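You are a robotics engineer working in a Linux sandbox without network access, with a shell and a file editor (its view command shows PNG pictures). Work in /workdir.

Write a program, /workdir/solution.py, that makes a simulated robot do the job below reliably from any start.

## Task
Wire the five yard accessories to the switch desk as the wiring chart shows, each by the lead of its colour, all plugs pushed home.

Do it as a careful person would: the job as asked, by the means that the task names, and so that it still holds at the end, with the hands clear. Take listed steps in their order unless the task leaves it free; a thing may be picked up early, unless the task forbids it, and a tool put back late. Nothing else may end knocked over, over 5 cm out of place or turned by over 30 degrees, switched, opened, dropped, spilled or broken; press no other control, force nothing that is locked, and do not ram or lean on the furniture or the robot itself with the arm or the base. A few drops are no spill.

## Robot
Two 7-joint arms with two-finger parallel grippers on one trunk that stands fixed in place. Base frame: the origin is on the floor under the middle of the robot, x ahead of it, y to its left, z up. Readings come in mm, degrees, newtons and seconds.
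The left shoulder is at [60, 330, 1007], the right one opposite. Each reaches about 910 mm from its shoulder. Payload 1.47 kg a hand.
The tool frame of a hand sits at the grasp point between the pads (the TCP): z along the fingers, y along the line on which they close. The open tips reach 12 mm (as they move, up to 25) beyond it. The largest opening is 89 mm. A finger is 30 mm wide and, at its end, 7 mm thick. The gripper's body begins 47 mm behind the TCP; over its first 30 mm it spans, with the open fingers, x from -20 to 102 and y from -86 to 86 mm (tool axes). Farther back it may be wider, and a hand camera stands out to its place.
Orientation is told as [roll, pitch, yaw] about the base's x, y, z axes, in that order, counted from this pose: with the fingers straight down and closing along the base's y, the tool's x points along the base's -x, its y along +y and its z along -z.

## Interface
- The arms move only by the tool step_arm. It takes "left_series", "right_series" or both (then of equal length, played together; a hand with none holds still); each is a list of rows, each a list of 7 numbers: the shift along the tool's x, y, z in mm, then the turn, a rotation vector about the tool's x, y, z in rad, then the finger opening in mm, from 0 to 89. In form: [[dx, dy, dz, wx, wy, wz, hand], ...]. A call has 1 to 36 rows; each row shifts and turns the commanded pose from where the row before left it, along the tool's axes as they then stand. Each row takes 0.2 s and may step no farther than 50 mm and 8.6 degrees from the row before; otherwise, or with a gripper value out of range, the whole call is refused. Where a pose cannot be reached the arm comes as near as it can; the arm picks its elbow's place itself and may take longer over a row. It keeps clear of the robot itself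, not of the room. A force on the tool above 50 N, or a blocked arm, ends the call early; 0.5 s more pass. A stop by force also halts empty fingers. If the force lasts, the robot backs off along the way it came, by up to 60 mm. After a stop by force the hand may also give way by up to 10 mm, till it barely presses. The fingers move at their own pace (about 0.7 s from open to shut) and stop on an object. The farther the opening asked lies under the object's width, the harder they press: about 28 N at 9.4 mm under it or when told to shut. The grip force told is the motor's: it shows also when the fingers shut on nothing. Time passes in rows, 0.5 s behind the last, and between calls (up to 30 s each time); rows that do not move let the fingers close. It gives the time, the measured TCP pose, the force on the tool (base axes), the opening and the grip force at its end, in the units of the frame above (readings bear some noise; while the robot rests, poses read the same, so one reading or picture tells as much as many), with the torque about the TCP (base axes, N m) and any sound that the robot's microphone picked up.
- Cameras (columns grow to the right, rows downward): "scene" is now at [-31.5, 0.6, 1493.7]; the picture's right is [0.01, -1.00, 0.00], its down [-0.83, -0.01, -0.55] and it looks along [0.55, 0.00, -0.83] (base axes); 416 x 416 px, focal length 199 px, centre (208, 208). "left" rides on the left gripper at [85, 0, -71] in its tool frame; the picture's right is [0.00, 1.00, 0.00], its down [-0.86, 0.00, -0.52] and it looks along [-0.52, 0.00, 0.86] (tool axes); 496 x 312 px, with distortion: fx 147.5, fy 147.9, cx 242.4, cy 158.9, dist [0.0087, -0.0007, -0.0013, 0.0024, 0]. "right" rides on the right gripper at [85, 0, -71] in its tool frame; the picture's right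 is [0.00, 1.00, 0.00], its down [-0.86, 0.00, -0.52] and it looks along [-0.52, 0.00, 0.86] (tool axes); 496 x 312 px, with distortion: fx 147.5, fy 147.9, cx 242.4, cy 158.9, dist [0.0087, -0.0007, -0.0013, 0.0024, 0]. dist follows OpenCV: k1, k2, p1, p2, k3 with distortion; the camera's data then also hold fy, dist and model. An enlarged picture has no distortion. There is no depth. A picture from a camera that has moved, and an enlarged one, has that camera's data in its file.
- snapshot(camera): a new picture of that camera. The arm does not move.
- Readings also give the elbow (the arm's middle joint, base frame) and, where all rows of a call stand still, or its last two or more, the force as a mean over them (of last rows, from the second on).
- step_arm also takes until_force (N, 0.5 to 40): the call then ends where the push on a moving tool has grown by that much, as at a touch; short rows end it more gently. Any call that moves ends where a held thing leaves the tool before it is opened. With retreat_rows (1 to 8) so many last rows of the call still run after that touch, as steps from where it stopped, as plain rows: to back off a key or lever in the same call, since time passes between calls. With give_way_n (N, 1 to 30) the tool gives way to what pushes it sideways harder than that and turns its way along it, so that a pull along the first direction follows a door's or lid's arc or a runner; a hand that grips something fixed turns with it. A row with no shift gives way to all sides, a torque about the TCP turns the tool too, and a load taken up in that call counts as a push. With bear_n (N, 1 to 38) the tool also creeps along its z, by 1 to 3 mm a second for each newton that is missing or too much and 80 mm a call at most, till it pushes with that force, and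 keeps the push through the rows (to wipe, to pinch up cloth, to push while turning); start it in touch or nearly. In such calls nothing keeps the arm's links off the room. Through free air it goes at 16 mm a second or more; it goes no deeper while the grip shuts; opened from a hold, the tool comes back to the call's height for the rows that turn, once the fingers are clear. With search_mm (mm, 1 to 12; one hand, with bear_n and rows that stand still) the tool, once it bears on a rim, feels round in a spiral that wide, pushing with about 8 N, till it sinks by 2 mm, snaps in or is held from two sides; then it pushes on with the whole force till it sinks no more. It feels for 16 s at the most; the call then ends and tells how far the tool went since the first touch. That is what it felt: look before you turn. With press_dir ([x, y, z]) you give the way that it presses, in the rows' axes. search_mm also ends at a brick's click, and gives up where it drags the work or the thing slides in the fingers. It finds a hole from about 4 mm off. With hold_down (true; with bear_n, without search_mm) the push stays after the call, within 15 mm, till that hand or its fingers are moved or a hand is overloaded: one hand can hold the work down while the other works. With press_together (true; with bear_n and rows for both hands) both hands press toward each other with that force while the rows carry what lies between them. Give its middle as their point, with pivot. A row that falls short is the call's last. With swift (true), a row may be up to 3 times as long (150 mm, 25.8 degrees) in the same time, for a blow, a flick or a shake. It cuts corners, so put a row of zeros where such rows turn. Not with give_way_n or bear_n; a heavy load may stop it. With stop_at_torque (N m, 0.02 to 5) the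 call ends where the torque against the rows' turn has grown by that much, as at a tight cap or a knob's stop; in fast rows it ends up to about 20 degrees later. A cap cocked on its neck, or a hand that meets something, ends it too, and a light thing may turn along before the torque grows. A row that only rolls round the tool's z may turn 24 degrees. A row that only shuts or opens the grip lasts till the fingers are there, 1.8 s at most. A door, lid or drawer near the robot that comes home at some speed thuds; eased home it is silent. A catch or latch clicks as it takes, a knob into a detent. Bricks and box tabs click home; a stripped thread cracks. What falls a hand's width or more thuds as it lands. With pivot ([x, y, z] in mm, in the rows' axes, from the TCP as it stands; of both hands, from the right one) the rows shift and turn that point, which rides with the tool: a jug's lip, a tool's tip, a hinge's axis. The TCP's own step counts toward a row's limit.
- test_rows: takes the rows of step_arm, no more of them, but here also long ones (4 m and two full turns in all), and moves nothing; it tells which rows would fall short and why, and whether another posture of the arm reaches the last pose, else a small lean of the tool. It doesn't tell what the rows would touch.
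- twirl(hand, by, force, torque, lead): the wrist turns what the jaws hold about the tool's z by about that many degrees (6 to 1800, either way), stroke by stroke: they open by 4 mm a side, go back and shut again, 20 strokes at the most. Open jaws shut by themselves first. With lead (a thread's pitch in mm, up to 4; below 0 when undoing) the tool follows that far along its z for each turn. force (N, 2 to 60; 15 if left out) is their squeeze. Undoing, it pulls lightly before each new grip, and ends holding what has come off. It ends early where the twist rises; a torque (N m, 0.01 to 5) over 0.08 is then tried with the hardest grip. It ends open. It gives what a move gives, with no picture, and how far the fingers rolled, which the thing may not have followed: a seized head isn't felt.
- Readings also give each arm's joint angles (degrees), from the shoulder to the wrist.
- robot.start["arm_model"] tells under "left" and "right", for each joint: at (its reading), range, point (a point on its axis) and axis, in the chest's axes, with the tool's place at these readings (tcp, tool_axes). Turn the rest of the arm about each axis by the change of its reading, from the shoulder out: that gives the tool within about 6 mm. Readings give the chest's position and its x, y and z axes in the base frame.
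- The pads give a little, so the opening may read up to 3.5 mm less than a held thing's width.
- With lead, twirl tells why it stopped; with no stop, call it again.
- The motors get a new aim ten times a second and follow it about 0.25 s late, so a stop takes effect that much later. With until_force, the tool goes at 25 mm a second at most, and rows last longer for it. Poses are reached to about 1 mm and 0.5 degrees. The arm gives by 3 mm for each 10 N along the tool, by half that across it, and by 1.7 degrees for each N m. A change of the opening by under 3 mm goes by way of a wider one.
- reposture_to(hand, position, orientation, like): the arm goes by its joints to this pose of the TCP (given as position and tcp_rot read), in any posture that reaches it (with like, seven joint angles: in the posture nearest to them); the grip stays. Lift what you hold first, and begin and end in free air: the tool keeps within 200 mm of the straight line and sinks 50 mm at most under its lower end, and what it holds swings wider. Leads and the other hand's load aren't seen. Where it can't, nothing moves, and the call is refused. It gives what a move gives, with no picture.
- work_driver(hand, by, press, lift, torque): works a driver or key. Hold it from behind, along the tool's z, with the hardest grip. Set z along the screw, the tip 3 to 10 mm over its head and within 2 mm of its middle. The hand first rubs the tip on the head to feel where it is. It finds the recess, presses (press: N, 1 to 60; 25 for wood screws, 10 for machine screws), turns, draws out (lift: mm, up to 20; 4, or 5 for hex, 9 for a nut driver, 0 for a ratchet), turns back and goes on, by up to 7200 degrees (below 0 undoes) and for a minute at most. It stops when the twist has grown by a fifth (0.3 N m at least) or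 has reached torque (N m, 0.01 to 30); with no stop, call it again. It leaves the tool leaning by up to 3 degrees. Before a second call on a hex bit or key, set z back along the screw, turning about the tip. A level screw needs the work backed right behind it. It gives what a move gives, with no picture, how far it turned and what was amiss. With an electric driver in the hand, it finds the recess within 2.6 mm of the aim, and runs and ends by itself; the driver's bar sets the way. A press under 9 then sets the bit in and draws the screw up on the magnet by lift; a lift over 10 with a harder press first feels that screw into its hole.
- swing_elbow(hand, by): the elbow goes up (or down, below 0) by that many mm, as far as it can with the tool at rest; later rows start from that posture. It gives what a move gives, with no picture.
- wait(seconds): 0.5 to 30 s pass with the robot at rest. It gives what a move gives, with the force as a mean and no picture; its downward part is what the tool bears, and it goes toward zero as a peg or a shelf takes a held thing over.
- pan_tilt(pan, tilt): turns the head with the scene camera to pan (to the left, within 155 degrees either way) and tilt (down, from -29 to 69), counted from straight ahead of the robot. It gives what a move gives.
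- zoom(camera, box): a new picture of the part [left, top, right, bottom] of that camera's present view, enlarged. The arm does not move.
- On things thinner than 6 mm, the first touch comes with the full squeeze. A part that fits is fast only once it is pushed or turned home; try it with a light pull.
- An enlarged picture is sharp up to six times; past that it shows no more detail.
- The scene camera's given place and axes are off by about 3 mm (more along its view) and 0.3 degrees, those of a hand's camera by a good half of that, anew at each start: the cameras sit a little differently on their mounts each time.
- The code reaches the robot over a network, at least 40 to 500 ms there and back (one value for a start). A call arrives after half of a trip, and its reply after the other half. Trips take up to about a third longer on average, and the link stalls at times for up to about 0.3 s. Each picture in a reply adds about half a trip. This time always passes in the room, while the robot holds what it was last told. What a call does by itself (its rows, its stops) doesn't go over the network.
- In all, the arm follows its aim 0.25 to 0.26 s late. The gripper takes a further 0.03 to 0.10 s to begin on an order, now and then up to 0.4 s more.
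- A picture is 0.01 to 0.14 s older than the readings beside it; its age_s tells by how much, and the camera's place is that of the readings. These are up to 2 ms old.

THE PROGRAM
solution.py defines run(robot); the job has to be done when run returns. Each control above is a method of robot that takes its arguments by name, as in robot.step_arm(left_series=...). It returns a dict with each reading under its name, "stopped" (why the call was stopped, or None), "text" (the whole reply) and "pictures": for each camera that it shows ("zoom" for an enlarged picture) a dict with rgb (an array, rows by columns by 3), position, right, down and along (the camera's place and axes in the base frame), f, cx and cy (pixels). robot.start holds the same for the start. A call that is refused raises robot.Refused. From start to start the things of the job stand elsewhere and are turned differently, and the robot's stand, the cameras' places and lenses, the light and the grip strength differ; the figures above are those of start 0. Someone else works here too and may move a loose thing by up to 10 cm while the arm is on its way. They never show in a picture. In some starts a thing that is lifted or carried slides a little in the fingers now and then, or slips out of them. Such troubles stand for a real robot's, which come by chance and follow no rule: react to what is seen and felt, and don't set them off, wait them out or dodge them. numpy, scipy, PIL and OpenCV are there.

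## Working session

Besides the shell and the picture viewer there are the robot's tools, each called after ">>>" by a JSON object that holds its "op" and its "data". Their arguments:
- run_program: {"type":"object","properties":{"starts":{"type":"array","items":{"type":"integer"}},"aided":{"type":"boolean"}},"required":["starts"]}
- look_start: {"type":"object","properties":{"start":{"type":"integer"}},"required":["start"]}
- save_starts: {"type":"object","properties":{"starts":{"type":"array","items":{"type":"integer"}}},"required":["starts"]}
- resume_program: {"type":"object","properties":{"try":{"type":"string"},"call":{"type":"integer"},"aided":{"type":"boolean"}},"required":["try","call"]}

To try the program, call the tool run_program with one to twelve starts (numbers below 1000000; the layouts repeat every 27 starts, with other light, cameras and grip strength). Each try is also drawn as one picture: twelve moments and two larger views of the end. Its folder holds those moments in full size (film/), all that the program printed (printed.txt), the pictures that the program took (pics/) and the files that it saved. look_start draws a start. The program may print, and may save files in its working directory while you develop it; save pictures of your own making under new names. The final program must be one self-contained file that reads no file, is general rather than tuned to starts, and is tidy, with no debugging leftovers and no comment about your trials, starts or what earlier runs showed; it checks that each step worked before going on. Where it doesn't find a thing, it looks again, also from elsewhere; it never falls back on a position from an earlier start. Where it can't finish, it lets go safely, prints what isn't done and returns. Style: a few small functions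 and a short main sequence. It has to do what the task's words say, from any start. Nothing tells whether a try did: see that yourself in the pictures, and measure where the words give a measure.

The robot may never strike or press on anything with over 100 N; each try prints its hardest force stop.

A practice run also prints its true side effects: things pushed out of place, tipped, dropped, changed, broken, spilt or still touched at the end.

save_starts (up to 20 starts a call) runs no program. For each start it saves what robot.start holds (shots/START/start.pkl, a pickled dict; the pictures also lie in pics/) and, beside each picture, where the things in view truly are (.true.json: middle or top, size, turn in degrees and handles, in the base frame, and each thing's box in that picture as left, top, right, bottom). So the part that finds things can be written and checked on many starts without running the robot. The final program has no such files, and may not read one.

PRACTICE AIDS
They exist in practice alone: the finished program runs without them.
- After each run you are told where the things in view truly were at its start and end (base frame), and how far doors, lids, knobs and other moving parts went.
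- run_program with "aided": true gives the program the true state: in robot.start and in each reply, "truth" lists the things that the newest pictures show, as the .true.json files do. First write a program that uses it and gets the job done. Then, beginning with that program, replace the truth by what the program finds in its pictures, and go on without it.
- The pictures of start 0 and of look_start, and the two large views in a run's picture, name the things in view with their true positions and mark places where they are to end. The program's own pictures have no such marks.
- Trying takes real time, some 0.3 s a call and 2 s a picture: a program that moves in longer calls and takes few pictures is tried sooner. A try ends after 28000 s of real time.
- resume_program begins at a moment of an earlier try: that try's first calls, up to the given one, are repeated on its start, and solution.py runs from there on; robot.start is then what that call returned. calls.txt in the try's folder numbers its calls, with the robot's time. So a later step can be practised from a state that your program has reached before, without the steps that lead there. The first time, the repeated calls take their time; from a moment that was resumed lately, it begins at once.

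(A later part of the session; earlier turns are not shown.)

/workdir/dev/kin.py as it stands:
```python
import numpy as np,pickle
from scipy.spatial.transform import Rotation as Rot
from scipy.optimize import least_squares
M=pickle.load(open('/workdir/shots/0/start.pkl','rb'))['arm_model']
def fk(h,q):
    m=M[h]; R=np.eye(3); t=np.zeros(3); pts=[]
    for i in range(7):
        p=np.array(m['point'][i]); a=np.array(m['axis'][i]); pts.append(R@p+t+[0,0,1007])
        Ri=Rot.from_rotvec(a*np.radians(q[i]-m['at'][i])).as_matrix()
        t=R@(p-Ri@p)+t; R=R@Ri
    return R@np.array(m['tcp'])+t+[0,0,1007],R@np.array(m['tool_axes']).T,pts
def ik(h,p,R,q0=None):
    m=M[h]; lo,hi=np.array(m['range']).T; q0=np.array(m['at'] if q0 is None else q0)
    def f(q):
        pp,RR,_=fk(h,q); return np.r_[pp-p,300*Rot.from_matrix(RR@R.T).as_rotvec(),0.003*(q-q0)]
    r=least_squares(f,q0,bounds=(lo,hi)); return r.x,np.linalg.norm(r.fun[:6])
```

>>> {"op": "run_program", "data": {"starts": [27], "aided": true}}

```text
start 27: the program ran to its end; ended at 71 s after 137 calls; force stops 0; side effects: none; picture: runs/016_start27/film.png
truly, at the start (base frame, mm): red lead middle [537.0, -117.0, 743.0]; red plug middle [598.0, -21.0, 746.0], turned 134.0 degrees; red plug middle [634.0, -58.0, 746.0], turned 134.0 degrees; yellow lead middle [384.0, 41.0, 743.0]; yellow plug middle [463.0, 123.0, 746.0], turned 123.0 degrees; yellow plug middle [491.0, 79.0, 746.0], turned 123.0 degrees; green lead middle [617.0, -238.0, 743.0]; green plug middle [649.0, -129.0, 746.0], turned 151.0 degrees; green plug middle [694.0, -155.0, 746.0], turned 151.0 degrees; blue lead middle [527.0, -4.0, 743.0]; blue plug middle [611.0, 73.0, 746.0], turned 119.0 degrees; blue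 plug middle [636.0, 27.0, 746.0], turned 119.0 degrees; white lead middle [321.0, 93.0, 743.0]; white plug middle [369.0, 197.0, 746.0], turned 142.0 degrees; white plug middle [410.0, 165.0, 746.0], turned 142.0 degrees; door lever middle [361.0, 519.0, 1021.0], turned to -0.0 degrees (shut 0.0, open 40.0)
truly, at the end (base frame, mm): red lead middle [537.0, -117.0, 743.0]; red plug middle [598.0, -21.0, 746.0], turned 134.0 degrees; red plug middle [634.0, -58.0, 746.0], turned 134.0 degrees; yellow lead middle [384.0, 41.0, 743.0]; yellow plug middle [463.0, 123.0, 746.0], turned 123.0 degrees; yellow plug middle [491.0, 79.0, 746.0], turned 123.0 degrees; green lead middle [617.0, -238.0, 743.0]; green plug middle [649.0, -129.0, 746.0], turned 151.0 degrees; green plug middle [694.0, -155.0, 746.0], turned 151.0 degrees; blue lead middle [527.0, -4.0, 743.0]; blue plug middle [611.0, 73.0, 746.0], turned 119.0 degrees; blue plug middle [636.0, 27.0, 746.0], turned 119.0 degrees; white lead middle [321.0, 93.0, 743.0]; white plug middle [369.0, 197.0, 746.0], turned 142.0 degrees; white plug middle [410.0, 165.0, 746.0], turned 142.0 degrees; door lever middle [361.0, 519.0, 1021.0], turned to -0.0 degrees (shut 0.0, open 40.0)
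truly, parts that move: door lever turns from 0 (shut) to 40 (open) degrees: -0 at the start, -0 to -0 on the way, -0 at the end
```

```bash
cd /workdir; d=$(ls -d runs/*_start27|tail -1); cat $d/log.txt; python3 - <<'E'
import sys; sys.path.insert(0,'dev')
from kin import *
np.set_printoptions(suppress=True,precision=1,linewidth=200)
p,R,pts=fk('right',[0]*7); print(p,np.array(pts))
E
```

```text
straight [  31.   32.  -53.   81.   25.   80. -162.] [-536.  -24.  502.] [-338.5 -402.3  258.7] [-84.8  -0.2  -0.1]
75 [-29.  24.  28.  83. -12.  76. 105.] [-632.  -89.  518.] [-340.2 -399.8  259.8] [30.2 -0.1  0.2]
-40 [  -8.   22.    1.   83.   -1.   75. -146.] [-607.  -63.  521.] [-339.9 -400.4  260.3] [-85.    0.1   0. ]
30 [725, 785, 834, 867, 720]
130 [714, 780, 840, 878, 714]
230 [687, 758, 818, 873, 687]
280 [670, 741, 807, 862, 670]
hover [ 36.   3.  27. 130.  -2.  48. -11.] [-636.   72.  558.] [-275.   193.7  137.9] [-150.    -0.     0.2]
low [ 36.  12.  26. 134.  -8.  36.  -6.] [-588.   65.  543.] [-276.9  193.2   63.3] [-149.9   -0.1   -0.3]
top [ 36.  12.  27.  98.  -6.  72. -11.] [-593.   64.  541.] [-187.9  195.2  260.5] [-149.9    0.1   -0.1]
far [  -2.   20.   10.   96.  -12.   35. -165.] [-595.  -44.  524.] [-171.4 -369.   270.4] [-45.5  30.3  -0.1]
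end [ -30.   51.   30.   81.  -30.   41. -173.] [-611. -183.  415.] [-281.1 -500.6   58.3] [-44.7  14.8  -0.1]
park [ -30.   25.   30.   82.  -12.   76. -140.] [-635.  -90.  515.] [-341.6 -402.7  259.8] [-85.1  -0.2   0.1]
hover [   5.   18.   48.  117.  -17.   52. -103.] [-580.   11.  535.] [-199.9  101.4  134.1] [-60.    0.3   0. ]
low [ 10.  27.  42. 119. -26.  43. -97.] [-545.  -10.  514.] [-197.1  100.    63. ] [-59.9  -0.1   0.1]
top [  15.   27.   46.   83.  -20.   78. -104.] [-537.    9.  511.] [-123.1  102.7  263.7] [-60.    0.1  -0.2]
far [ -23.   26.   36.   92.  -29.   39. -155.] [-610.  -83.  511.] [-164.  -371.8  269.3] [-45.   29.9   0.1]
end [ -30.   51.   30.   81.  -31.   40. -172.] [-608. -181.  418.] [-279.6 -501.6   61.1] [-45.   15.3  -0.1]
park [ -31.   24.   31.   84.  -12.   75. -139.] [-635.  -87.  516.] [-341.9 -397.8  257. ] [-85.1  -0.1   0.1]
[ -40.8 -329.9 1889.4] [[  60.  -330.  1007. ]
 [  60.  -330.  1007. ]
 [  60.  -330.  1300. ]
 [ 112.5 -330.  1300. ]
 [  35.1 -329.9 1642.6]
 [  35.1 -329.9 1642.6]
 [ -40.8 -329.9 1739.6]]
```

```bash
cd /workdir; ls; ls dev src runs; wc -l src/*.py dev/dbg.py; cat dev/build.sh; cat src/a_base.py
```

```text
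dev
pics
runs
shots
solution.py
src
start0
dev:
build.sh
dbg.py
kin.py
lib.py
m.png
m2.png
mont.py
pm.py
t_desk.py
t_fit.py
t_plug.py
t_ring.py
x1.py
x2.py

runs:
002_start1
003_start0
004_start1
004_start10
004_start11
004_start12
004_start13
004_start2
004_start3
004_start4
004_start5
004_start6
004_start7
004_start9
005_start0
006_start0
007_start0
008_start0
009_start0
010_start2
011_start2
011_start7
011_start8
011_start9
012_start2
014_start34
015_start27
016_start27

src:
a_base.py
b_desk.py
c_leads.py
d_work.py
  203 src/a_base.py
  159 src/b_desk.py
  167 src/c_leads.py
  232 src/d_work.py
   49 dev/dbg.py
  810 total
cd /workdir
if [ "$1" = final ]; then cat src/a_base.py src/b_desk.py src/c_leads.py src/d_work.py | grep -v '# DBG' > solution.py
else cat src/a_base.py src/b_desk.py src/c_leads.py src/d_work.py dev/dbg.py > solution.py; fi
python3 -m pyflakes solution.py 2>/dev/null | head; python3 -c "import ast;ast.parse(open('solution.py').read())"; wc -l solution.py
"""Wire five accessories to the switch desk as the chart on the wall shows.

Lengths are in mm and angles in degrees. Places are in the bench frame: its origin is on the table
under the desk's middle socket, x runs into the sockets, y to the left and z up.
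"""
from collections import namedtuple
from functools import lru_cache
from itertools import product

import cv2
import numpy as np
from numpy.linalg import inv, norm
from scipy import ndimage
from scipy.optimize import least_squares, linear_sum_assignment
from scipy.spatial.transform import Rotation

X, Y, Z = np.eye(3)
FINGERS_DOWN = np.diag([-1.0, 1.0, -1.0])
HANDS = ("left", "right")

DESK_TOP = (44, 105, 792)       # half depth, half width and rough height over the floor
DESK_HEIGHT = 52
SOCKET_Z = 28
WALL_X = 88
PLUG_HALF, PLUG_RADIUS, BOOT, PIN = 12.5, 6.5, 9, 9.5
CABLE = 375
FINGER_REACH, FINGER_HALF = 25, 15

HUES = {"red": 30, "yellow": 82, "green": 172, "blue": 240}
COLOURS = (*HUES, "white")

OPEN, HOVER = 22, 70
PLUG_SCORE = (0.6, 1.0)

# Where an arm waits out of the scene camera's way: place, yaw and joint angles, in the robot's frame.
# The right wrist's stop lies in the working range, so that arm has a posture on either side of it.
Posture = namedtuple("Posture", "hand place yaw joints")
POSTURES = (Posture("left", (200, 350, 1080), 20, (46, -75, -18, 142, -19, 112, -126)),
            Posture("right", (570, -390, 1020), -10, (20, 10, -15, 105, 0, 75, -140)),
            Posture("right", (570, -390, 1020), 75, (20, 10, -15, 105, 0, 75, 135)))

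View = namedtuple("View", "rgb pose f centre")
Plug = namedtuple("Plug", "colour place yaw score")


class Trouble(Exception):
    """A step did not work."""


# ---------------------------------------------------------------- geometry

def frame(position, rotation=np.eye(3)):
    return np.vstack([np.column_stack([rotation, position]), [0, 0, 0, 1]])


def turned(yaw=0, tilt=0, roll=0):
    """Tilt points the fingers forward; roll leans the wrist to the right."""
    return Rotation.from_euler("ZXY", [yaw, roll, -tilt], degrees=True).as_matrix()


def heading(yaw):
    return turned(yaw)[:, 0]


def shifted(pose, by):
    return frame(by) @ pose


def nudge(six):
    return frame(six[:3], Rotation.from_rotvec(six[3:], degrees=True).as_matrix())


def grid(xs, ys, zs):
    return np.stack(np.meshgrid(xs, ys, zs, indexing="ij"), -1).squeeze().astype(float)


def span(middle, half, step=1.0):
    return middle + np.arange(-half, half + step / 2, step)


def project(view, points):
    local = (points - view.pose[:3, 3]) @ view.pose[:3, :3]
    return view.centre + view.f * local[..., :2] / local[..., 2:]


def sample(view, points):
    """The logarithm of the colours that a view shows at a grid of points."""
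    pixels = project(view, points).astype(np.float32)
    rgb = cv2.remap(view.rgb, pixels, None, cv2.INTER_CUBIC, borderMode=cv2.BORDER_REPLICATE)
    return np.log(rgb.astype(np.float32) + 8)


def hue_share(contrast, hue, strong):
    red, green, blue = np.moveaxis(contrast, -1, 0)
    chroma = ((red - green) / 2 ** 0.5 + 1j * (red + green - 2 * blue) / 6 ** 0.5) * np.exp(-1j * np.radians(hue))
    return np.clip((chroma.real - 1.2 * abs(chroma.imag)) / strong - 0.2, 0, 1).astype(np.float32)


def colour_maps(image, strong=0.35):
    """How much of each lead colour, and of black, an image in mm shows against its prevailing and its local tone."""
    ground = ndimage.median_filter(image[::4, ::4], (11, 11, 1))
    overall, local = image - np.median(ground, (0, 1)), image - cv2.resize(ground, image.shape[1::-1])
    maps = {colour: np.minimum(hue_share(overall, hue, strong), hue_share(local, hue, strong))
            for colour, hue in HUES.items()}
    plain = np.clip(1 - 1.5 * sum(maps.values()), 0, 1)
    maps["white"] = plain * np.clip(local.mean(-1) / 0.15, -0.3, 1)
    maps["black"] = plain * np.clip((-local.max(-1) - 0.2) / 0.6, 0, 1)
    return maps


def rows_between(start, end, gap, step, turn):
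    """Rows for step_arm that lead straight from one pose to another."""
    shift = (inv(start) @ end)[:3, 3]
    twist = Rotation.from_matrix(start[:3, :3].T @ end[:3, :3]).as_rotvec()
    count = int(max(norm(shift) / step, np.degrees(norm(twist)) / turn)) + 1
    return [[*map(float, Rotation.from_rotvec(-twist * i / count).apply(shift) / count),
             *map(float, twist / count), float(gap)] for i in range(count)]


# ---------------------------------------------------------------- the robot

class Rig:
    """The robot, with its poses and pictures told in the bench frame."""

    def __init__(self, robot):
        self.robot, self.state = robot, robot.start
        self.bench = np.eye(4)
        self.gap = dict.fromkeys(HANDS, 89)
        self.mount_error = dict.fromkeys(HANDS + ("scene",), np.eye(4))
        self.wide = {name: self.view(picture, name) for name, picture in robot.start["pictures"].items()}
        self.mount = {hand: inv(self.pose(hand)) @ self.wide[hand].pose for hand in HANDS}

    def call(self, control, **arguments):
        self.state = {**self.state, **getattr(self.robot, control)(**arguments)}
        trace_call(self, control, arguments)  # DBG
        return self.state

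    def pose(self, hand):
        rotation = Rotation.from_euler("xyz", self.state[hand + "_tcp_rot"], degrees=True).as_matrix()
        return inv(self.bench) @ frame(self.state[hand + "_position"], rotation @ FINGERS_DOWN)

    def opening(self, hand):
        return self.state[hand + "_finger_gap"]

    def rows(self, hand, poses, step, turn=8):
        poses = [self.pose(hand), *poses]
        return [row for a, b in zip(poses, poses[1:]) for row in rows_between(a, b, self.gap[hand], step, turn)]

    def reaches(self, hand, poses):
        reply = self.robot.test_rows(**{hand + "_series": self.rows(hand, poses, 200, 45)})
        return "every row is in reach" in reply["text"]

    def feel(self, hand, pose, force, step=2):
        """Creep toward a pose; True if the hand met something on the way."""
        return bool(self.call("step_arm", **{hand + "_series": self.rows(hand, [pose], step)[:36]},
                              until_force=force)["stopped"])

    def move(self, hand, *poses, step=40):
        rows = self.rows(hand, poses, step)
        for first in range(0, len(rows), 36):
            if self.call("step_arm", **{hand + "_series": rows[first:first + 36]})["stopped"]:
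                raise Trouble(f"the {hand} arm was stopped: {self.state['stopped']}")

    def settle(self, hand, pose, within):
        """Take up what the arm has stayed short of a pose."""
        for _ in range(5):
            error = pose[:3, 3] - self.pose(hand)[:3, 3]
            if norm(error) > within:
                self.move(hand, shifted(pose, -0.3 * error))

    def grip(self, hand, gap):
        self.gap[hand] = gap
        self.call("step_arm", **{hand + "_series": [[0, 0, 0, 0, 0, 0, gap]] * 2})

    def view(self, picture, camera):
        axes = np.column_stack([picture[name] for name in ("right", "down", "along")])
        pose = inv(self.bench) @ frame(picture["position"], axes) @ self.mount_error[camera]
        return View(np.ascontiguousarray(picture["rgb"]), pose, picture["f"], np.array([picture["cx"], picture["cy"]]))

    def look(self, camera, point, half_width):
        """An enlarged picture that shows about half_width to either side of the point."""
        wide = self.wide[camera]
        pose = self.pose(camera) @ self.mount[camera] if camera in HANDS else inv(self.bench) @ wide.pose
        size = np.array(wide.rgb.shape[1::-1])
        half = size / 2 * min(1, 2 * wide.f * half_width / (size[0] * (inv(pose) @ [*point, 1])[2]))
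        middle = np.clip(project(wide._replace(pose=pose), point), half, size - half)
        box = [int(round(edge)) for edge in (*(middle - half), *(middle + half))]
        return self.view(self.call("zoom", camera=camera, box=box)["pictures"]["zoom"], camera)


def park(rig, posture):
    """Take an arm straight to its waiting place, and there into this posture."""
    def distance(other):
        return abs(np.subtract(other.joints, rig.state[posture.hand + "_joint angles"])).max()

    now = min((other for other in POSTURES if other.hand == posture.hand), key=distance)
    waiting = inv(rig.bench) @ frame(now.place, turned(now.yaw) @ FINGERS_DOWN)
    if norm(waiting - rig.pose(posture.hand)) > 10:
        rig.move(posture.hand, waiting)
    if distance(posture) > 60:
        rig.call("reposture_to", hand=posture.hand, position=list(posture.place), orientation=[0, 0, posture.yaw],
                 like=list(posture.joints))
```

```bash
cd /workdir; cat src/b_desk.py
```

```text
# ---------------------------------------------------------------- desk, sockets and chart

def find_desk(view):
    """The bench frame, roughly, from the desk's green top; None if that is not in the view."""
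    depth, width, height = DESK_TOP
    points = grid(span(500, 500, 4), span(0, 800, 4), height)
    red, green, blue = np.moveaxis(sample(view, points), -1, 0)
    mask = (green - red > np.median(green - red) + 0.13) & (green - blue > np.median(green - blue) - 0.1)
    fits = []
    for yaw in np.arange(-90, 90, 1.5):
        local = abs(grid(span(0, 160, 4), span(0, 160, 4), 0) @ turned(yaw))
        outside = np.maximum(local[..., 0] - depth, local[..., 1] - width)
        inner, rim = np.clip(0.5 - outside / 4, 0, 1), np.clip(1 - abs(outside - 12) / 12, 0, 1)
        score = cv2.filter2D(mask.astype(np.float32), -1, inner / inner.sum() - rim / rim.sum())
        fits.append((score.max(), yaw, np.unravel_index(score.argmax(), score.shape)))
    score, yaw, cell = max(fits)
    if score < 0.5:
        return None
    yaw += 180 * (heading(yaw) @ points[cell] < 0)
    return frame(points[cell] - depth * heading(yaw) - DESK_HEIGHT * Z, turned(yaw))


def find_rings(view, around):
    """Picture places of the sockets near y = around: the spots on the face with round symmetry."""
    points = grid(0, span(around, 130, 0.25), span(SOCKET_Z, 22, 0.25))
    grey = np.exp(sample(view, points).mean(-1))
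    radius = norm(grid(span(0, 6, 0.25), span(0, 6, 0.25), 0), axis=-1)
    bands = [np.clip(1 - abs(radius - middle) / 0.4, 0, 1) for middle in np.arange(2, 5.7, 0.4)]
    disc = sum(bands)
    mean, square = (cv2.filter2D(image, -1, disc / disc.sum()) for image in (grey, grey ** 2))
    round_part = sum((cv2.filter2D(grey, -1, band / band.sum()) - mean) ** 2 * band.sum() for band in bands)
    score = round_part / disc.sum() / (square - mean ** 2 + (0.04 * mean) ** 2)
    pixels = project(view, points[(score == ndimage.maximum_filter(score, 61)) & (score > 0.7)])
    return [pixel for pixel in pixels if min(*pixel, *(view.rgb.shape[1::-1] - pixel)) > 15]


def fit_sockets(sightings):
    """Fit the bench frame and the errors of the hand cameras' mounts to sightings (hand, view, pixel).

    Gives the frame's correction, the mount errors, the sockets' y and the worst misfit.
    """
    def parts(p):
        return nudge([p[0], 0, p[1], 0, 0, p[2]]), {"left": nudge(p[3:9]), "right": nudge(p[9:15])}

    def on_face(p):
        bench, errors = parts(p)
        for hand, view, pixel in sightings:
            camera = inv(bench) @ view.pose @ errors[hand]
            ray = camera[:3, :3] @ [*(pixel - view.centre) / view.f, 1]
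            yield (camera[:3, 3] - ray * camera[0, 3] / ray[0])[1:]

    def misfit(p, which, trust):
        y, z = np.transpose(list(on_face(p)))
        return np.r_[y - ndimage.mean(y, which, which), z - SOCKET_Z, trust * p[3:] / np.tile([2, 2, 2, 0.2, 0.2, 0.2], 2)]

    p = least_squares(misfit, np.zeros(15), args=(np.arange(len(sightings)), 10), loss="soft_l1").x
    y = np.array(list(on_face(p)))[:, 0]
    ordered = np.sort(y)
    which = np.searchsorted(ordered[:-1][np.diff(ordered) > 12], y)
    fit = least_squares(misfit, p, args=(which, 0.2), loss="soft_l1", f_scale=0.3)
    y = np.array(list(on_face(fit.x)))[:, 0]
    return *parts(fit.x), ndimage.median(y, which, np.unique(which)), abs(fit.fun).max()


def label_of(views, y):
    """The number or name printed over a socket, from the view that shows it largest."""
    half_width, half_height = (8, 6.2) if abs(y) < DESK_TOP[1] else (18, 5.3)
    points = grid(0, span(y, half_width, 0.25), span(SOCKET_Z + 16.4, half_height, 0.25))

    def area(view):
        corners = project(view, points[[0, 0, -1, -1], [0, -1, -1, 0]]).astype(np.float32)
        return cv2.contourArea(corners) * (corners.min() > 0 and (corners < view.rgb.shape[1::-1]).all())

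    return cv2.GaussianBlur(sample(max(views, key=area), points).mean(-1), (0, 0), 1.3)


def find_bars(view):
    """The left and right end of each coloured line of the chart that the view shows."""
    points = grid(WALL_X, span(0, 500), span(350, 250))
    bars = {}
    maps = colour_maps(sample(view, points))
    for colour in HUES:
        solid = ndimage.binary_opening(maps[colour] > 0.4, np.ones((60, 2)))
        labels, count = ndimage.label(solid)
        for cells in (points[labels == i + 1] for i in range(count)):
            length, thickness = np.ptp(cells[:, 1:], axis=0)
            if 180 < length < 250 and thickness < 25:
                bars[colour] = [cells.mean(0) + side * length / 2 * Y for side in (1, -1)]
    return bars


def read_chart(view, labels):
    """The two sockets of each colour, left one first; the lead without a coloured line gets those left over."""
    def likeness(middle, half_width, label):
        crops = (grid(WALL_X, span(middle[1], half_width, step), span(middle[2], 18, step))
                 for step in np.arange(0.45, 0.6, 0.02))
        return max(cv2.matchTemplate(sample(view, crop).mean(-1), label, cv2.TM_CCOEFF_NORMED).max() for crop in crops)

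    bars = find_bars(view)
    if len(bars) < len(HUES):
        raise Trouble("the chart's lines were not all seen")
    wiring = {colour: [] for colour in COLOURS}
    for end, (offset, half_width) in enumerate(((19 * Y + 7 * Z, 24), (-58 * Y + 7 * Z, 50))):
        sockets = [y for y in labels if (abs(y) > DESK_TOP[1]) == end]
        table = np.array([[likeness(bars[colour][end] + offset, half_width, labels[y]) for y in sockets] for colour in HUES])
        rows, chosen = linear_sum_assignment(-table)
        if table[rows, chosen].min() < 0.6:
            raise Trouble("the chart's words match no label")
        for colour, index in zip(COLOURS, [*chosen, *np.setdiff1d(range(len(sockets)), chosen)]):
            wiring[colour].append(sockets[index])
    return {colour: sorted(ys, reverse=True) for colour, ys in wiring.items()}


def locate_bench(rig):
    """Set the bench frame roughly from the scene camera, turning the head if the desk is not in sight."""
    for pan in (0, 35, -35):
        rig.call("pan_tilt", pan=pan, tilt=50)
        rig.wide["scene"] = rig.view(rig.call("snapshot", camera="scene")["pictures"]["scene"], "scene")
        bench = find_desk(rig.wide["scene"])
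        if bench is not None:
            rig.bench = bench
            return
    raise Trouble("the switch desk was not found")


def survey(rig):
    """Look along the sockets with both hands; refine the bench frame and the cameras. Gives each socket's label."""
    views = []
    for posture, stations in zip(POSTURES, (((180, 0, 30), (50, -25, 30), (-20, 25, 12)),
                                            ((-215, -15, 30), (-170, -45, 30), (-40, -10, 12)))):
        hand = posture.hand
        for y, yaw, tilt in stations:
            target, pose = np.array([0, y, SOCKET_Z + 5]), frame([0, 0, 0], turned(yaw, tilt) @ FINGERS_DOWN)
            rig.move(hand, shifted(pose, target - (pose @ rig.mount[hand] @ [0, 0, 205, 1])[:3]))
            views.append((hand, rig.look(hand, target, 110), y))
        park(rig, posture)
    sightings = [(hand, view, pixel) for hand, view, y in views for pixel in find_rings(view, y)]
    if len(sightings) < 10:
        raise Trouble("too few sockets were seen")
    correction, errors, ys, misfit = fit_sockets(sightings)
    middle = ys[abs(ys).argmin()]
    correction = correction @ frame(middle * Y)
    log("survey", len(sightings), ys - middle, round(misfit, 2), correction[:3, 3], errors["left"][:3, 3], errors["right"][:3, 3], (rig.bench @ correction)[:3, 3])  # DBG
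    if len(ys) != 2 * len(COLOURS) or misfit > 2:
        raise Trouble("the sockets were not all seen")
    rig.bench = rig.bench @ correction
    rig.mount_error.update(errors)
    views = [view._replace(pose=inv(correction) @ view.pose @ errors[hand]) for hand, view, _ in views]
    return {y: label_of(views, y) for y in ys - middle}


def find_wiring(rig, labels):
    """Find the chart on the wall and read it from a close view."""
    bars = find_bars(rig.look("scene", [WALL_X, 0, 300], 450))
    if not bars:
        raise Trouble("the chart was not found")
    return read_chart(rig.look("scene", np.mean(list(bars.values()), (0, 1)) - 30 * Y, 250), labels)
```

```bash
cd /workdir; cat src/c_leads.py; cat dev/dbg.py
```

```text
# ---------------------------------------------------------------- plugs and cables

def part_kernel(yaw, slope, back, front, radius):
    """Answers to a round part that lies along yaw and is seen from a slant: its outline less its sides."""
    cells = grid(span(0, 44), span(0, 44), 0)
    local = [(cells - height * slope) @ turned(yaw) for height in (-0.8 * radius, 0, 0.8 * radius)]
    along = np.min([abs(p[..., 0] - (back + front) / 2) - (front - back) / 2 for p in local], 0)
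    across = np.min([abs(p[..., 1]) - radius * share for p, share in zip(local, (0.9, 1, 0.9))], 0)
    outside = np.maximum(along, across)
    inner = np.clip(0.5 - outside, 0, 1)
    rim = np.clip(1 - abs(outside - 3) / 3, 0, 1) * (along < (6 if radius == PLUG_RADIUS else 0))
    return inner / inner.sum() - rim / rim.sum()


def find_plugs(view, points, colours, yaws):
    """The plugs of these colours on a level grid of points, best first."""
    maps = colour_maps(sample(view, points))
    sight = points.mean((0, 1)) - view.pose[:3, 3]
    slope = sight * [1, 1, 0] / -sight[2]
    best = {colour: np.zeros((2, *points.shape[:2])) for colour in colours}
    for yaw in yaws:
        body = part_kernel(yaw, slope, -PLUG_HALF, PLUG_HALF, PLUG_RADIUS)
        cable = part_kernel(yaw, slope, -40, -PLUG_HALF - BOOT - 2, 2)
        boot = cv2.filter2D(maps["black"], -1, part_kernel(yaw, slope, -PLUG_HALF - BOOT, -PLUG_HALF - 1, 2.8))
        for colour, (top, top_yaw) in best.items():
            score = cv2.filter2D(maps[colour], -1, body + 0.4 * cable) + 0.6 * boot
            top_yaw[score > top], top[:] = yaw, np.maximum(top, score)
    plugs = [Plug(colour, points[cell], top_yaw[cell], top[cell]) for colour, (top, top_yaw) in best.items()
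             for cell in zip(*np.nonzero((top == ndimage.maximum_filter(top, 21)) & (top > 0.3)))]
    return sorted(plugs, key=lambda plug: -plug.score)


def tail(plug):
    """Where the cable leaves a plug."""
    return plug.place - (PLUG_HALF + BOOT) * heading(plug.yaw)


def value_at(layer, points, places):
    """The values of a map over a level grid of points at some places."""
    cells = np.moveaxis((places - points[0, 0])[..., :2], -1, 0)
    return ndimage.map_coordinates(layer, cells, order=1)


def cable_maps(view, points):
    """The thin lines of each colour on a level grid of points."""
    image = sample(view, points)
    maps = colour_maps(image, strong=0.14)
    ridge = cv2.morphologyEx(cv2.GaussianBlur(image[..., 2], (0, 0), 0.7), cv2.MORPH_TOPHAT, np.ones((7, 7), np.uint8))
    maps["white"] = np.clip(np.minimum(maps["white"], ridge / 0.1), 0, 1)
    return {colour: maps[colour] * (1 - cv2.blur(maps[colour], (15, 15))) for colour in COLOURS}


def trace_cable(layer, points, first, second, step=5):
    """The course of the cable between two plugs: the smooth line of its length that runs most on the layer."""
    bends = np.radians([-24, -15, -8, -3, 0, 3, 8, 15, 24])
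    paths, angles, scores = tail(first)[None, None], np.radians([first.yaw + 180]), np.zeros(1)
    for left in range(CABLE - step, -1, -step):
        parents = np.repeat(np.arange(len(paths)), len(bends))
        bend = np.tile(bends, len(paths))
        angles = angles[parents] + bend
        tips = paths[parents, -1] + step * np.column_stack([np.cos(angles), np.sin(angles), 0 * angles])
        too_far = np.maximum(0, norm(tips - tail(second), axis=1) - left - 15)
        scores = scores[parents] + value_at(layer, points, tips) - 3 * bend ** 2 - 0.05 * too_far
        order = np.argsort(-scores)
        states = np.column_stack([tips[order, :2] / 2, angles[order] * 6]).round()
        keep = order[np.sort(np.unique(states, axis=0, return_index=True)[1])[:600]]
        paths = np.concatenate([paths[parents[keep]], tips[keep, None]], 1)
        angles, scores = angles[keep], scores[keep]
    return paths[0]


def seated_plug(colour, y):
    return Plug(colour, np.array([-PLUG_HALF, y, SOCKET_Z]), 0, 0)


def scan_table(rig, wiring, seated):
    """The loose plugs that the scene camera sees, each with the y of the socket that it belongs in."""
    free = {colour: [y for y in ys if y not in seated] for colour, ys in wiring.items()}
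    colours = [colour for colour in COLOURS if free[colour]]
    found = []
    for y in (90, -290):
        view = rig.look("scene", [-140, y, 0], 260)
        dump_scan(rig, view, y)  # DBG
        points = grid(span(-150, 180), span(y, 230), PLUG_RADIUS)
        found += [plug for plug in find_plugs(view, points, colours, range(-180, 180, 10))
                  if abs(plug.place[1] - y) < 200 and plug.place[0] < -4]
    moves = []
    for colour in colours:
        plugs = []
        taken = [project(view, seated_plug(colour, y).place) for y in wiring[colour] if y in seated]
        for plug in sorted(found, key=lambda plug: -plug.score):
            if (plug.colour == colour and plug.score > PLUG_SCORE[colour == "white"]
                    and all(norm(plug.place - other.place) > 12 for other in plugs)
                    and all(norm(project(view, plug.place) - pixel) > 0.017 * view.f for pixel in taken)):
                plugs.append(plug)
        plugs = plugs[:len(free[colour])]
        leftward = np.cross(Z, sum((heading(plug.yaw) for plug in plugs), X / 2))
        plugs.sort(key=lambda plug: -plug.place @ leftward)
        if len(plugs) == 1:
            free[colour].sort(key=lambda y: abs(y - plugs[0].place[1]))
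        moves += zip(plugs, free[colour])
    check_scan(rig, moves)  # DBG
    return moves


def sight_plug(rig, hand, plug):
    """The plug as the hand's camera sees it near the place where it is expected, or None."""
    view = rig.look(hand, plug.place, 110)
    points = grid(span(plug.place[0], 70), span(plug.place[1], 70), plug.place[2])
    found = find_plugs(view, points, [plug.colour], span(plug.yaw, 30, 3))
    dump_sight(rig, view, plug, found)  # DBG
    return next((seen for seen in found if norm(seen.place - plug.place) < 22 and seen.score > 0.5), None)


# ---------------------------------------------------------------- the order of the work

def likely_course(first, second):
    """Points in the table's plane along two plugs and the bow that their cable will about take."""
    t = np.linspace(0, 1, 60)[:, None]
    for bow in range(300, 0, -10):
        a, d = tail(first), tail(second)
        b, c = a - bow * heading(first.yaw), d - bow * heading(second.yaw)
        course = ((1 - t) ** 3 * a + 3 * t * (1 - t) * ((1 - t) * b + t * c) + t ** 3 * d)[:, :2]
        if norm(np.diff(course, axis=0), axis=1).sum() < CABLE:
            break
    return np.vstack([first.place[:2], course, second.place[:2]]).astype(np.float32)


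def next_move(moves, wiring):
    """The first move of the order in which cables already wired cover the loose plugs least."""
    loose = {y: plug for plug, y in moves}

    @lru_cache(None)
    def course(colour, still_loose):
        return likely_course(*(loose[y] if y in still_loose else seated_plug(colour, y) for y in wiring[colour]))

    def cost(y, left):
        plug, total = loose[y], 0
        for colour, ys in wiring.items():
            open_ends = left.intersection(ys)
            if colour == plug.colour:
                total += (len(open_ends) == 2) * abs(plug.place[1] - y) / 100
            elif len(open_ends) < 2:
                cable, spot = course(colour, open_ends), (plug.place - 6 * heading(plug.yaw))[:2]
                total += 10 * np.clip((34 - norm(cable - spot, axis=1).min()) / 16, 0, 1) + 0.5 * len(open_ends)
                total += 3 * (cv2.pointPolygonTest(cable, tuple(spot), False) > 0)
        return total

    @lru_cache(None)
    def best(left):
        return min(((cost(y, left) + best(left - {y})[0] - 1e-5 * y * len(left), y) for y in left), default=(0, None))

    y = best(frozenset(loose))[1]
    log("plan", round(best(frozenset(loose))[0], 1), loose[y].colour, loose[y].place, loose[y].yaw, "->", round(y))  # DBG
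    return loose[y], y


def lead_in_the_way(moves, wiring):
    """The plugs of a loose lead that lies left of both its sockets, where other leads will be wired over it."""
    for colour, ys in wiring.items():
        plugs = [plug for plug, _ in moves if plug.colour == colour]
        others = [y for plug, y in moves if plug.colour != colour]
        if len(plugs) == 2 and min(plug.place[1] for plug in plugs) > ys[0] + 40 and max(others, default=-1e3) > ys[0]:
            return plugs
    return None


import pickle, glob
np.set_printoptions(suppress=True,precision=1,linewidth=200)
def log(*a): print(*a,file=open('log.txt','a'))
def dump(name,view,**extra):
    pickle.dump(dict(view._asdict(),**extra),open(name+'.pkl','wb'))
def ypr(T):
    y,r,t=Rotation.from_matrix(T[:3,:3]@FINGERS_DOWN).as_euler('ZXY',degrees=True); return np.array([y,-t,r])
CALLS=[0]
def trace_call(rig,control,args):
    CALLS[0]+=1; s=rig.state
    h=next((h for h in HANDS if h+'_series' in args or args.get('hand')==h),None)
    if h is None: return
    extra=[l for l in s['text'].split('\n') if not l.startswith(('left_','right_','chest','head','t:'))]
    el=(inv(rig.bench)@[*s[h+'_elbow'],1])[:3]
    print(round(s['t'],1),control,h,rig.pose(h)[:3,3],ypr(rig.pose(h)),'F',rig.bench[:3,:3].T@s[h+'_ft_force'],'gap',s[h+'_finger_gap'],'J',np.round(s[h+'_joint angles']),'el',el.round(),s['stopped'],extra,file=open('moves.txt','a'))
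    if any(w in s['text'] for w in('pop','thud','click')): log('  HEARD',round(s['t']),extra)
def true_plugs(rig):
    T=rig.state.get('truth')
    if not T: return []
    T=T['things'] if isinstance(T,dict) else T; yb=np.degrees(np.arctan2(rig.bench[1,0],rig.bench[0,0]))
    return [(t['name'].split()[0],(inv(rig.bench)@[*t['centre'],1])[:3],(t['yaw']-yb)%180-90,t.get('tilt',90)) for t in T if t['name'].endswith('plug')]
def nearest(rig,colour,place):
    return min((t for t in true_plugs(rig) if t[0]==colour),key=lambda t:norm(t[1]-place),default=None)
def num(p): return f"{p}{len(glob.glob(p+'*.pkl')):02}"
def dump_scan(rig,view,y): dump(num('scan'),view,y=y,truth=true_plugs(rig),t=rig.state['t'])
def check_scan(rig,moves):
    o=[]
    for p,y in moves:
        t=nearest(rig,p.colour,p.place); e=''
        if t and (norm(t[1]-p.place)>14 or abs((p.yaw-t[2]+90)%180-90)>15): e=f' BAD{t[1:]}'
        o.append(f"{p.colour[0]}({p.place[0]:.0f},{p.place[1]:.0f},{p.yaw:.0f}|{p.score:.1f}){e}")
    log(f"scan{len(glob.glob('scan*.pkl'))//2-1} t={rig.state['t']:.0f}",' '.join(o))
def dump_sight(rig,view,plug,found):
    n=num('sight'); dump(n,view,plug=tuple(plug),truth=true_plugs(rig)); t=nearest(rig,plug.colour,plug.place)
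    f=[p for p in found if norm(p.place-plug.place)<22][:1]
    log(' ',n,*[f"off {p.place-plug.place} {p.yaw-plug.yaw:.0f} score {p.score:.2f}"+(f" err {p.place-t[1]} {(p.yaw-t[2]+90)%180-90:.0f} tilt {t[3]}" if t else '') for p in f])
def note_hold(rig,hand,plug,hold): log('  hold',hold[:3,3],ypr(hold),rig.opening(hand))
def note_pre(rig,hand,home):
    T=rig.pose(hand); v=rig.look(hand,(T@[-12,0,22,1])[:3],45); ts=[t for t in true_plugs(rig)]
    t=min(ts,key=lambda t:norm(t[1]-(T@[-10,0,22,1])[:3]),default=None); n=num('pre'); dump(n,v,tcp=T,home=home,truth=t)
    log(' ',n,T[:3,3]-home[:3,3],ypr(T),t)
def film(rig,name): dump(num(name),rig.look('scene',[-140,-50,60],420))
def final(rig,wiring,seated):
    film(rig,'end'); ts=true_plugs(rig); bad=[]
    for c,ys in wiring.items():
        for y in ys:
            if not any(t[0]==c and norm(t[1]-[-12.5,y,28])<2.6 for t in ts): bad.append((c,round(y),nearest(rig,c,np.array([-12.5,y,28]))))
    log('RESULT t',round(rig.state['t']),'seated',len(seated),'bad',bad if ts else '?')
```

```bash
cd /workdir; cat src/d_work.py
```

```text
# ---------------------------------------------------------------- handling

def plug_frame(plug, roll=0):
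    return frame(plug.place, turned(plug.yaw, 0, roll))


def hold_for(tilt):
    """The hand's pose in a plug's frame: the plug's nose stands out, and the fingertips pass over cables."""
    cos, sin = np.cos(np.radians(tilt)), np.sin(np.radians(tilt))
    tip_height = max(5, FINGER_HALF * sin + 1)
    place = [7 - FINGER_HALF * cos - FINGER_REACH * sin, 0, tip_height + FINGER_REACH * cos - PLUG_RADIUS]
    return frame(place, turned(0, tilt) @ FINGERS_DOWN)


def above(pose):
    """A pose from which the hand can travel without meeting the accessories."""
    return shifted(pose, [-40, 0, 150])


def lifted(pose):
    return shifted(pose, [-12, 0, 45])


def before(pose):
    return shifted(pose, [-45, 0, 25])


def choose_grip(rig, plug, goal):
    """An arm's posture, a hold and a roll at the goal with which the whole move is in reach; None if there is none."""
    def strain(posture):
        shoulder = inv(rig.bench) @ [60, 330 if posture.hand == "left" else -330, 1007, 1]
        wrist_change = abs(posture.joints[6] - rig.state[posture.hand + "_joint angles"][6])
        return max(norm(end.place - shoulder[:3]) for end in (plug, goal)) + wrist_change / 100

    for roll, posture, tilt in product((0, -15, -30), sorted(POSTURES, key=strain), (8, 14, 20)):
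        park(rig, posture)
        hold = hold_for(tilt)
        start, end = plug_frame(plug) @ hold, plug_frame(goal, roll) @ hold
        slack = [plug_frame(plug._replace(yaw=plug.yaw + error)) @ frame(10 * X) @ hold for error in (-8, 8)]
        if rig.reaches(posture.hand, [above(start), *slack, lifted(start), before(end), shifted(end, 12 * X), above(end)]):
            log("grip", posture.hand, posture.joints[6], "tilt", tilt, "roll", roll)  # DBG
            return posture, hold, roll
    return None


def pick_plug(rig, hand, plug, hold):
    """Find the plug with the hand's camera and take it. Gives the hold as it has come out."""
    rig.gap[hand] = OPEN
    rig.move(hand, above(plug_frame(plug) @ hold))
    for _ in range(3):
        rig.move(hand, shifted(plug_frame(plug) @ hold, HOVER * Z))
        guess, plug = plug, sight_plug(rig, hand, plug)
        if plug is None:
            raise Trouble(f"the {guess.colour} plug is no longer where it was seen")
        if norm(plug.place - guess.place) < 10 and abs(plug.yaw - guess.yaw) < 13:
            break
    target = plug_frame(plug) @ hold
    rig.move(hand, shifted(target, 20 * Z), step=20)
    rig.settle(hand, shifted(target, 20 * Z), 1.2)
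    if not rig.feel(hand, target, 5, step=4):
        rig.settle(hand, target, 1)
    if rig.pose(hand)[2, 3] > target[2, 3] + 3:
        raise Trouble(f"the fingers did not get down beside the {plug.colour} plug")
    rig.grip(hand, 0)
    check_hold(rig, hand)
    hold = inv(plug_frame(plug)) @ rig.pose(hand)
    note_hold(rig, hand, plug, hold)  # DBG
    return frame(hold[:3, 3] * [1, 0, 1], (inv(plug_frame(plug)) @ target)[:3, :3])


def check_hold(rig, hand):
    if abs(rig.opening(hand) - 2 * PLUG_RADIUS) > 2:
        raise Trouble("no plug is squarely between the fingers")


def push_home(rig, hand, home):
    """Push the held plug into its socket till it snaps in, feeling for the hole if need be."""
    rig.move(hand, shifted(home, -17 * X), step=15)
    rig.settle(hand, shifted(home, -14 * X), 0.7)
    check_hold(rig, hand)
    note_pre(rig, hand, home)  # DBG
    snapped = False
    for attempt in range(4):
        if attempt == 2 and not snapped:
            rig.call("step_arm", **{hand + "_series": [[0] * 7] * 3}, bear_n=16, search_mm=6,
                     press_dir=rig.pose(hand)[0, :3].tolist())
        else:
            rig.feel(hand, shifted(rig.pose(hand), 25 * X), 17)
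        log("  push", attempt, rig.pose(hand)[:3, 3] - home[:3, 3], "snap" in rig.state["text"])  # DBG
        if snapped:
            return
        snapped = "snap" in rig.state["text"]
    if not snapped:
        raise Trouble("the plug did not snap in")


def release(rig, hand):
    """Open the fingers and draw them off along their own line."""
    rig.grip(hand, OPEN)
    rig.move(hand, rig.pose(hand) @ frame(-45 * Z), step=15)


def lay_down(rig, hand, pose):
    """Lower what the hand holds onto the table and let go."""
    rig.move(hand, shifted(pose, 25 * Z), step=20)
    rig.feel(hand, pose, 3, step=3)
    release(rig, hand)


def wire_plug(rig, plug, y):
    """Take a loose plug to its socket; True once it is home. If no grip serves, bring it nearer instead."""
    goal = seated_plug(plug.colour, y)
    halfway = plug._replace(place=np.array([-110, (plug.place[1] + y) / 2, PLUG_RADIUS]), yaw=np.clip(plug.yaw, -20, 20))
    for end in (goal, halfway):
        choice = choose_grip(rig, plug, end)
        if choice:
            break
    else:
        raise Trouble(f"the {plug.colour} plug is out of reach")
    posture, hold, roll = choice
    hand = posture.hand
    hold = pick_plug(rig, hand, plug, hold)
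    target = plug_frame(end, roll) @ hold
    rig.move(hand, lifted(rig.pose(hand)), before(target), step=20)
    if end is halfway:
        lay_down(rig, hand, target)
        return False
    push_home(rig, hand, target)
    release(rig, hand)
    rig.move(hand, shifted(plug_frame(goal) @ hold, HOVER * Z))
    seen = sight_plug(rig, hand, goal)
    return True


def set_aside(rig, plugs, clear_y):
    """Carry a whole lead by the bend of its cable to the free table right of clear_y."""
    hand, colour = "right", plugs[0].colour
    park(rig, POSTURES[1])
    middle = np.mean([tail(plug) - 70 * heading(plug.yaw) for plug in plugs], 0)
    points = grid(span(middle[0], 180), span(middle[1], 180), 2)
    maps = cable_maps(rig.look("scene", middle, 200), points)
    course = trace_cable(maps.pop(colour), points, *plugs) * [1, 1, 0]
    foreign, half = sum(maps.values()), len(course) // 2

    def spot_at(i):
        run = course[i + 2] - course[i - 2]
        return frame(course[i], turned(np.degrees(np.arctan2(run[1], run[0])) % 180 - 180))

    def clutter(i):
        under = grid(span(0, 19), span(0, 14), 0) @ spot_at(i)[:3, :3].T + course[i]
        return value_at(foreign, points, under).sum() + abs(i - half)

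    index = min(range(half - 11, half + 12), key=clutter)
    log("aside", index - half, clutter(index), course[index])  # DBG
    hold = frame((FINGER_REACH + 0.3) * Z, FINGERS_DOWN)
    target = spot_at(index) @ hold
    rig.gap[hand] = 16
    rig.move(hand, shifted(target, 200 * Z), shifted(target, 110 * Z))
    view = rig.look(hand, course[index], 130)
    layer = cable_maps(view, points)[colour]
    shifts = grid(span(0, 20), span(0, 20), 0).reshape(-1, 1, 3)
    match = value_at(layer, points, course[index - 9:index + 10] + shifts).mean(1)
    log("  bend", match.max().round(2), shifts[match.argmax(), 0]); dump(f"bend{len(glob.glob('bend*'))}", view, course=course, index=index)  # DBG
    if match.max() < 0.25:
        raise Trouble(f"the {colour} cable is no longer where it was seen")
    target = shifted(target, shifts[match.argmax(), 0])
    rig.move(hand, shifted(target, 18 * Z), step=25)
    rig.settle(hand, shifted(target, 18 * Z), 1.5)
    rig.feel(hand, shifted(target, -4 * Z), 3, step=3)
    rig.grip(hand, 0)
    hanging = CABLE / 2 + 5 * abs(index - half)
    toward = (plugs[0].place + plugs[1].place) / 2 - course[index]
    top = shifted(target, [*0.4 * toward[:2], hanging + 50])
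    rig.move(hand, shifted(target, [*0.1 * toward[:2], 100]), top, step=15)
    if not 1 < rig.opening(hand) < 5:
        raise Trouble(f"the {colour} cable is not between the fingers")
    film(rig, "hang")  # DBG
    landing = frame([-165, clear_y - 65, 0], turned(20)) @ frame([0, 0, 0], turned(-90)) @ hold
    rig.move(hand, shifted(landing, (hanging + 50) * Z), step=15)
    rig.call("wait", seconds=1)
    rig.move(hand, *(shifted(landing, (hanging * np.cos(a) + 4) * Z - (hanging + 5) * np.sin(a) * heading(20))
                     for a in np.radians(range(15, 91, 15))), step=10)
    release(rig, hand)


def clear_hands(rig):
    """Put down whatever is still held, and take both arms to their waiting places."""
    for hand in HANDS:
        posture = min((p for p in POSTURES if p.hand == hand),
                      key=lambda p: abs(p.joints[6] - rig.state[hand + "_joint angles"][6]))
        pose = rig.pose(hand)
        if rig.gap[hand] == 0:
            if rig.opening(hand) > 1 and pose[2, 3] > 36:
                pose = shifted(pose, min(0, -75 - pose[0, 3]) * X)
                rig.move(hand, pose, step=10)
                lay_down(rig, hand, shifted(pose, (FINGER_REACH - pose[2, 3]) * Z))
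            else:
                release(rig, hand)
        if rig.pose(hand)[2, 3] < 200:
            rig.move(hand, shifted(rig.pose(hand), [-40, 0, 200 - rig.pose(hand)[2, 3]]))
        park(rig, posture)


# ---------------------------------------------------------------- the job

def run(robot):
    rig = Rig(robot)
    for posture in POSTURES[:2]:
        park(rig, posture)
    locate_bench(rig)
    wiring = find_wiring(rig, survey(rig))
    log(wiring)  # DBG
    seated = set()
    for _ in range(16):
        moves = scan_table(rig, wiring, seated)
        if not moves:
            break
        try:
            lead = lead_in_the_way(moves, wiring)
            if lead:
                others = [[plug for plug, _ in moves if plug.colour == colour] for colour in COLOURS if colour != lead[0].colour]
                clear_y = min([likely_course(*pair)[:, 1].min() for pair in others if len(pair) == 2] + [-280])
                set_aside(rig, lead, clear_y)
            else:
                plug, y = next_move(moves, wiring)
                if wire_plug(rig, plug, y):
                    seated.add(y)
        except Trouble as trouble:
            log("TROUBLE", trouble)  # DBG
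        clear_hands(rig)
    final(rig, wiring, seated)  # DBG
```

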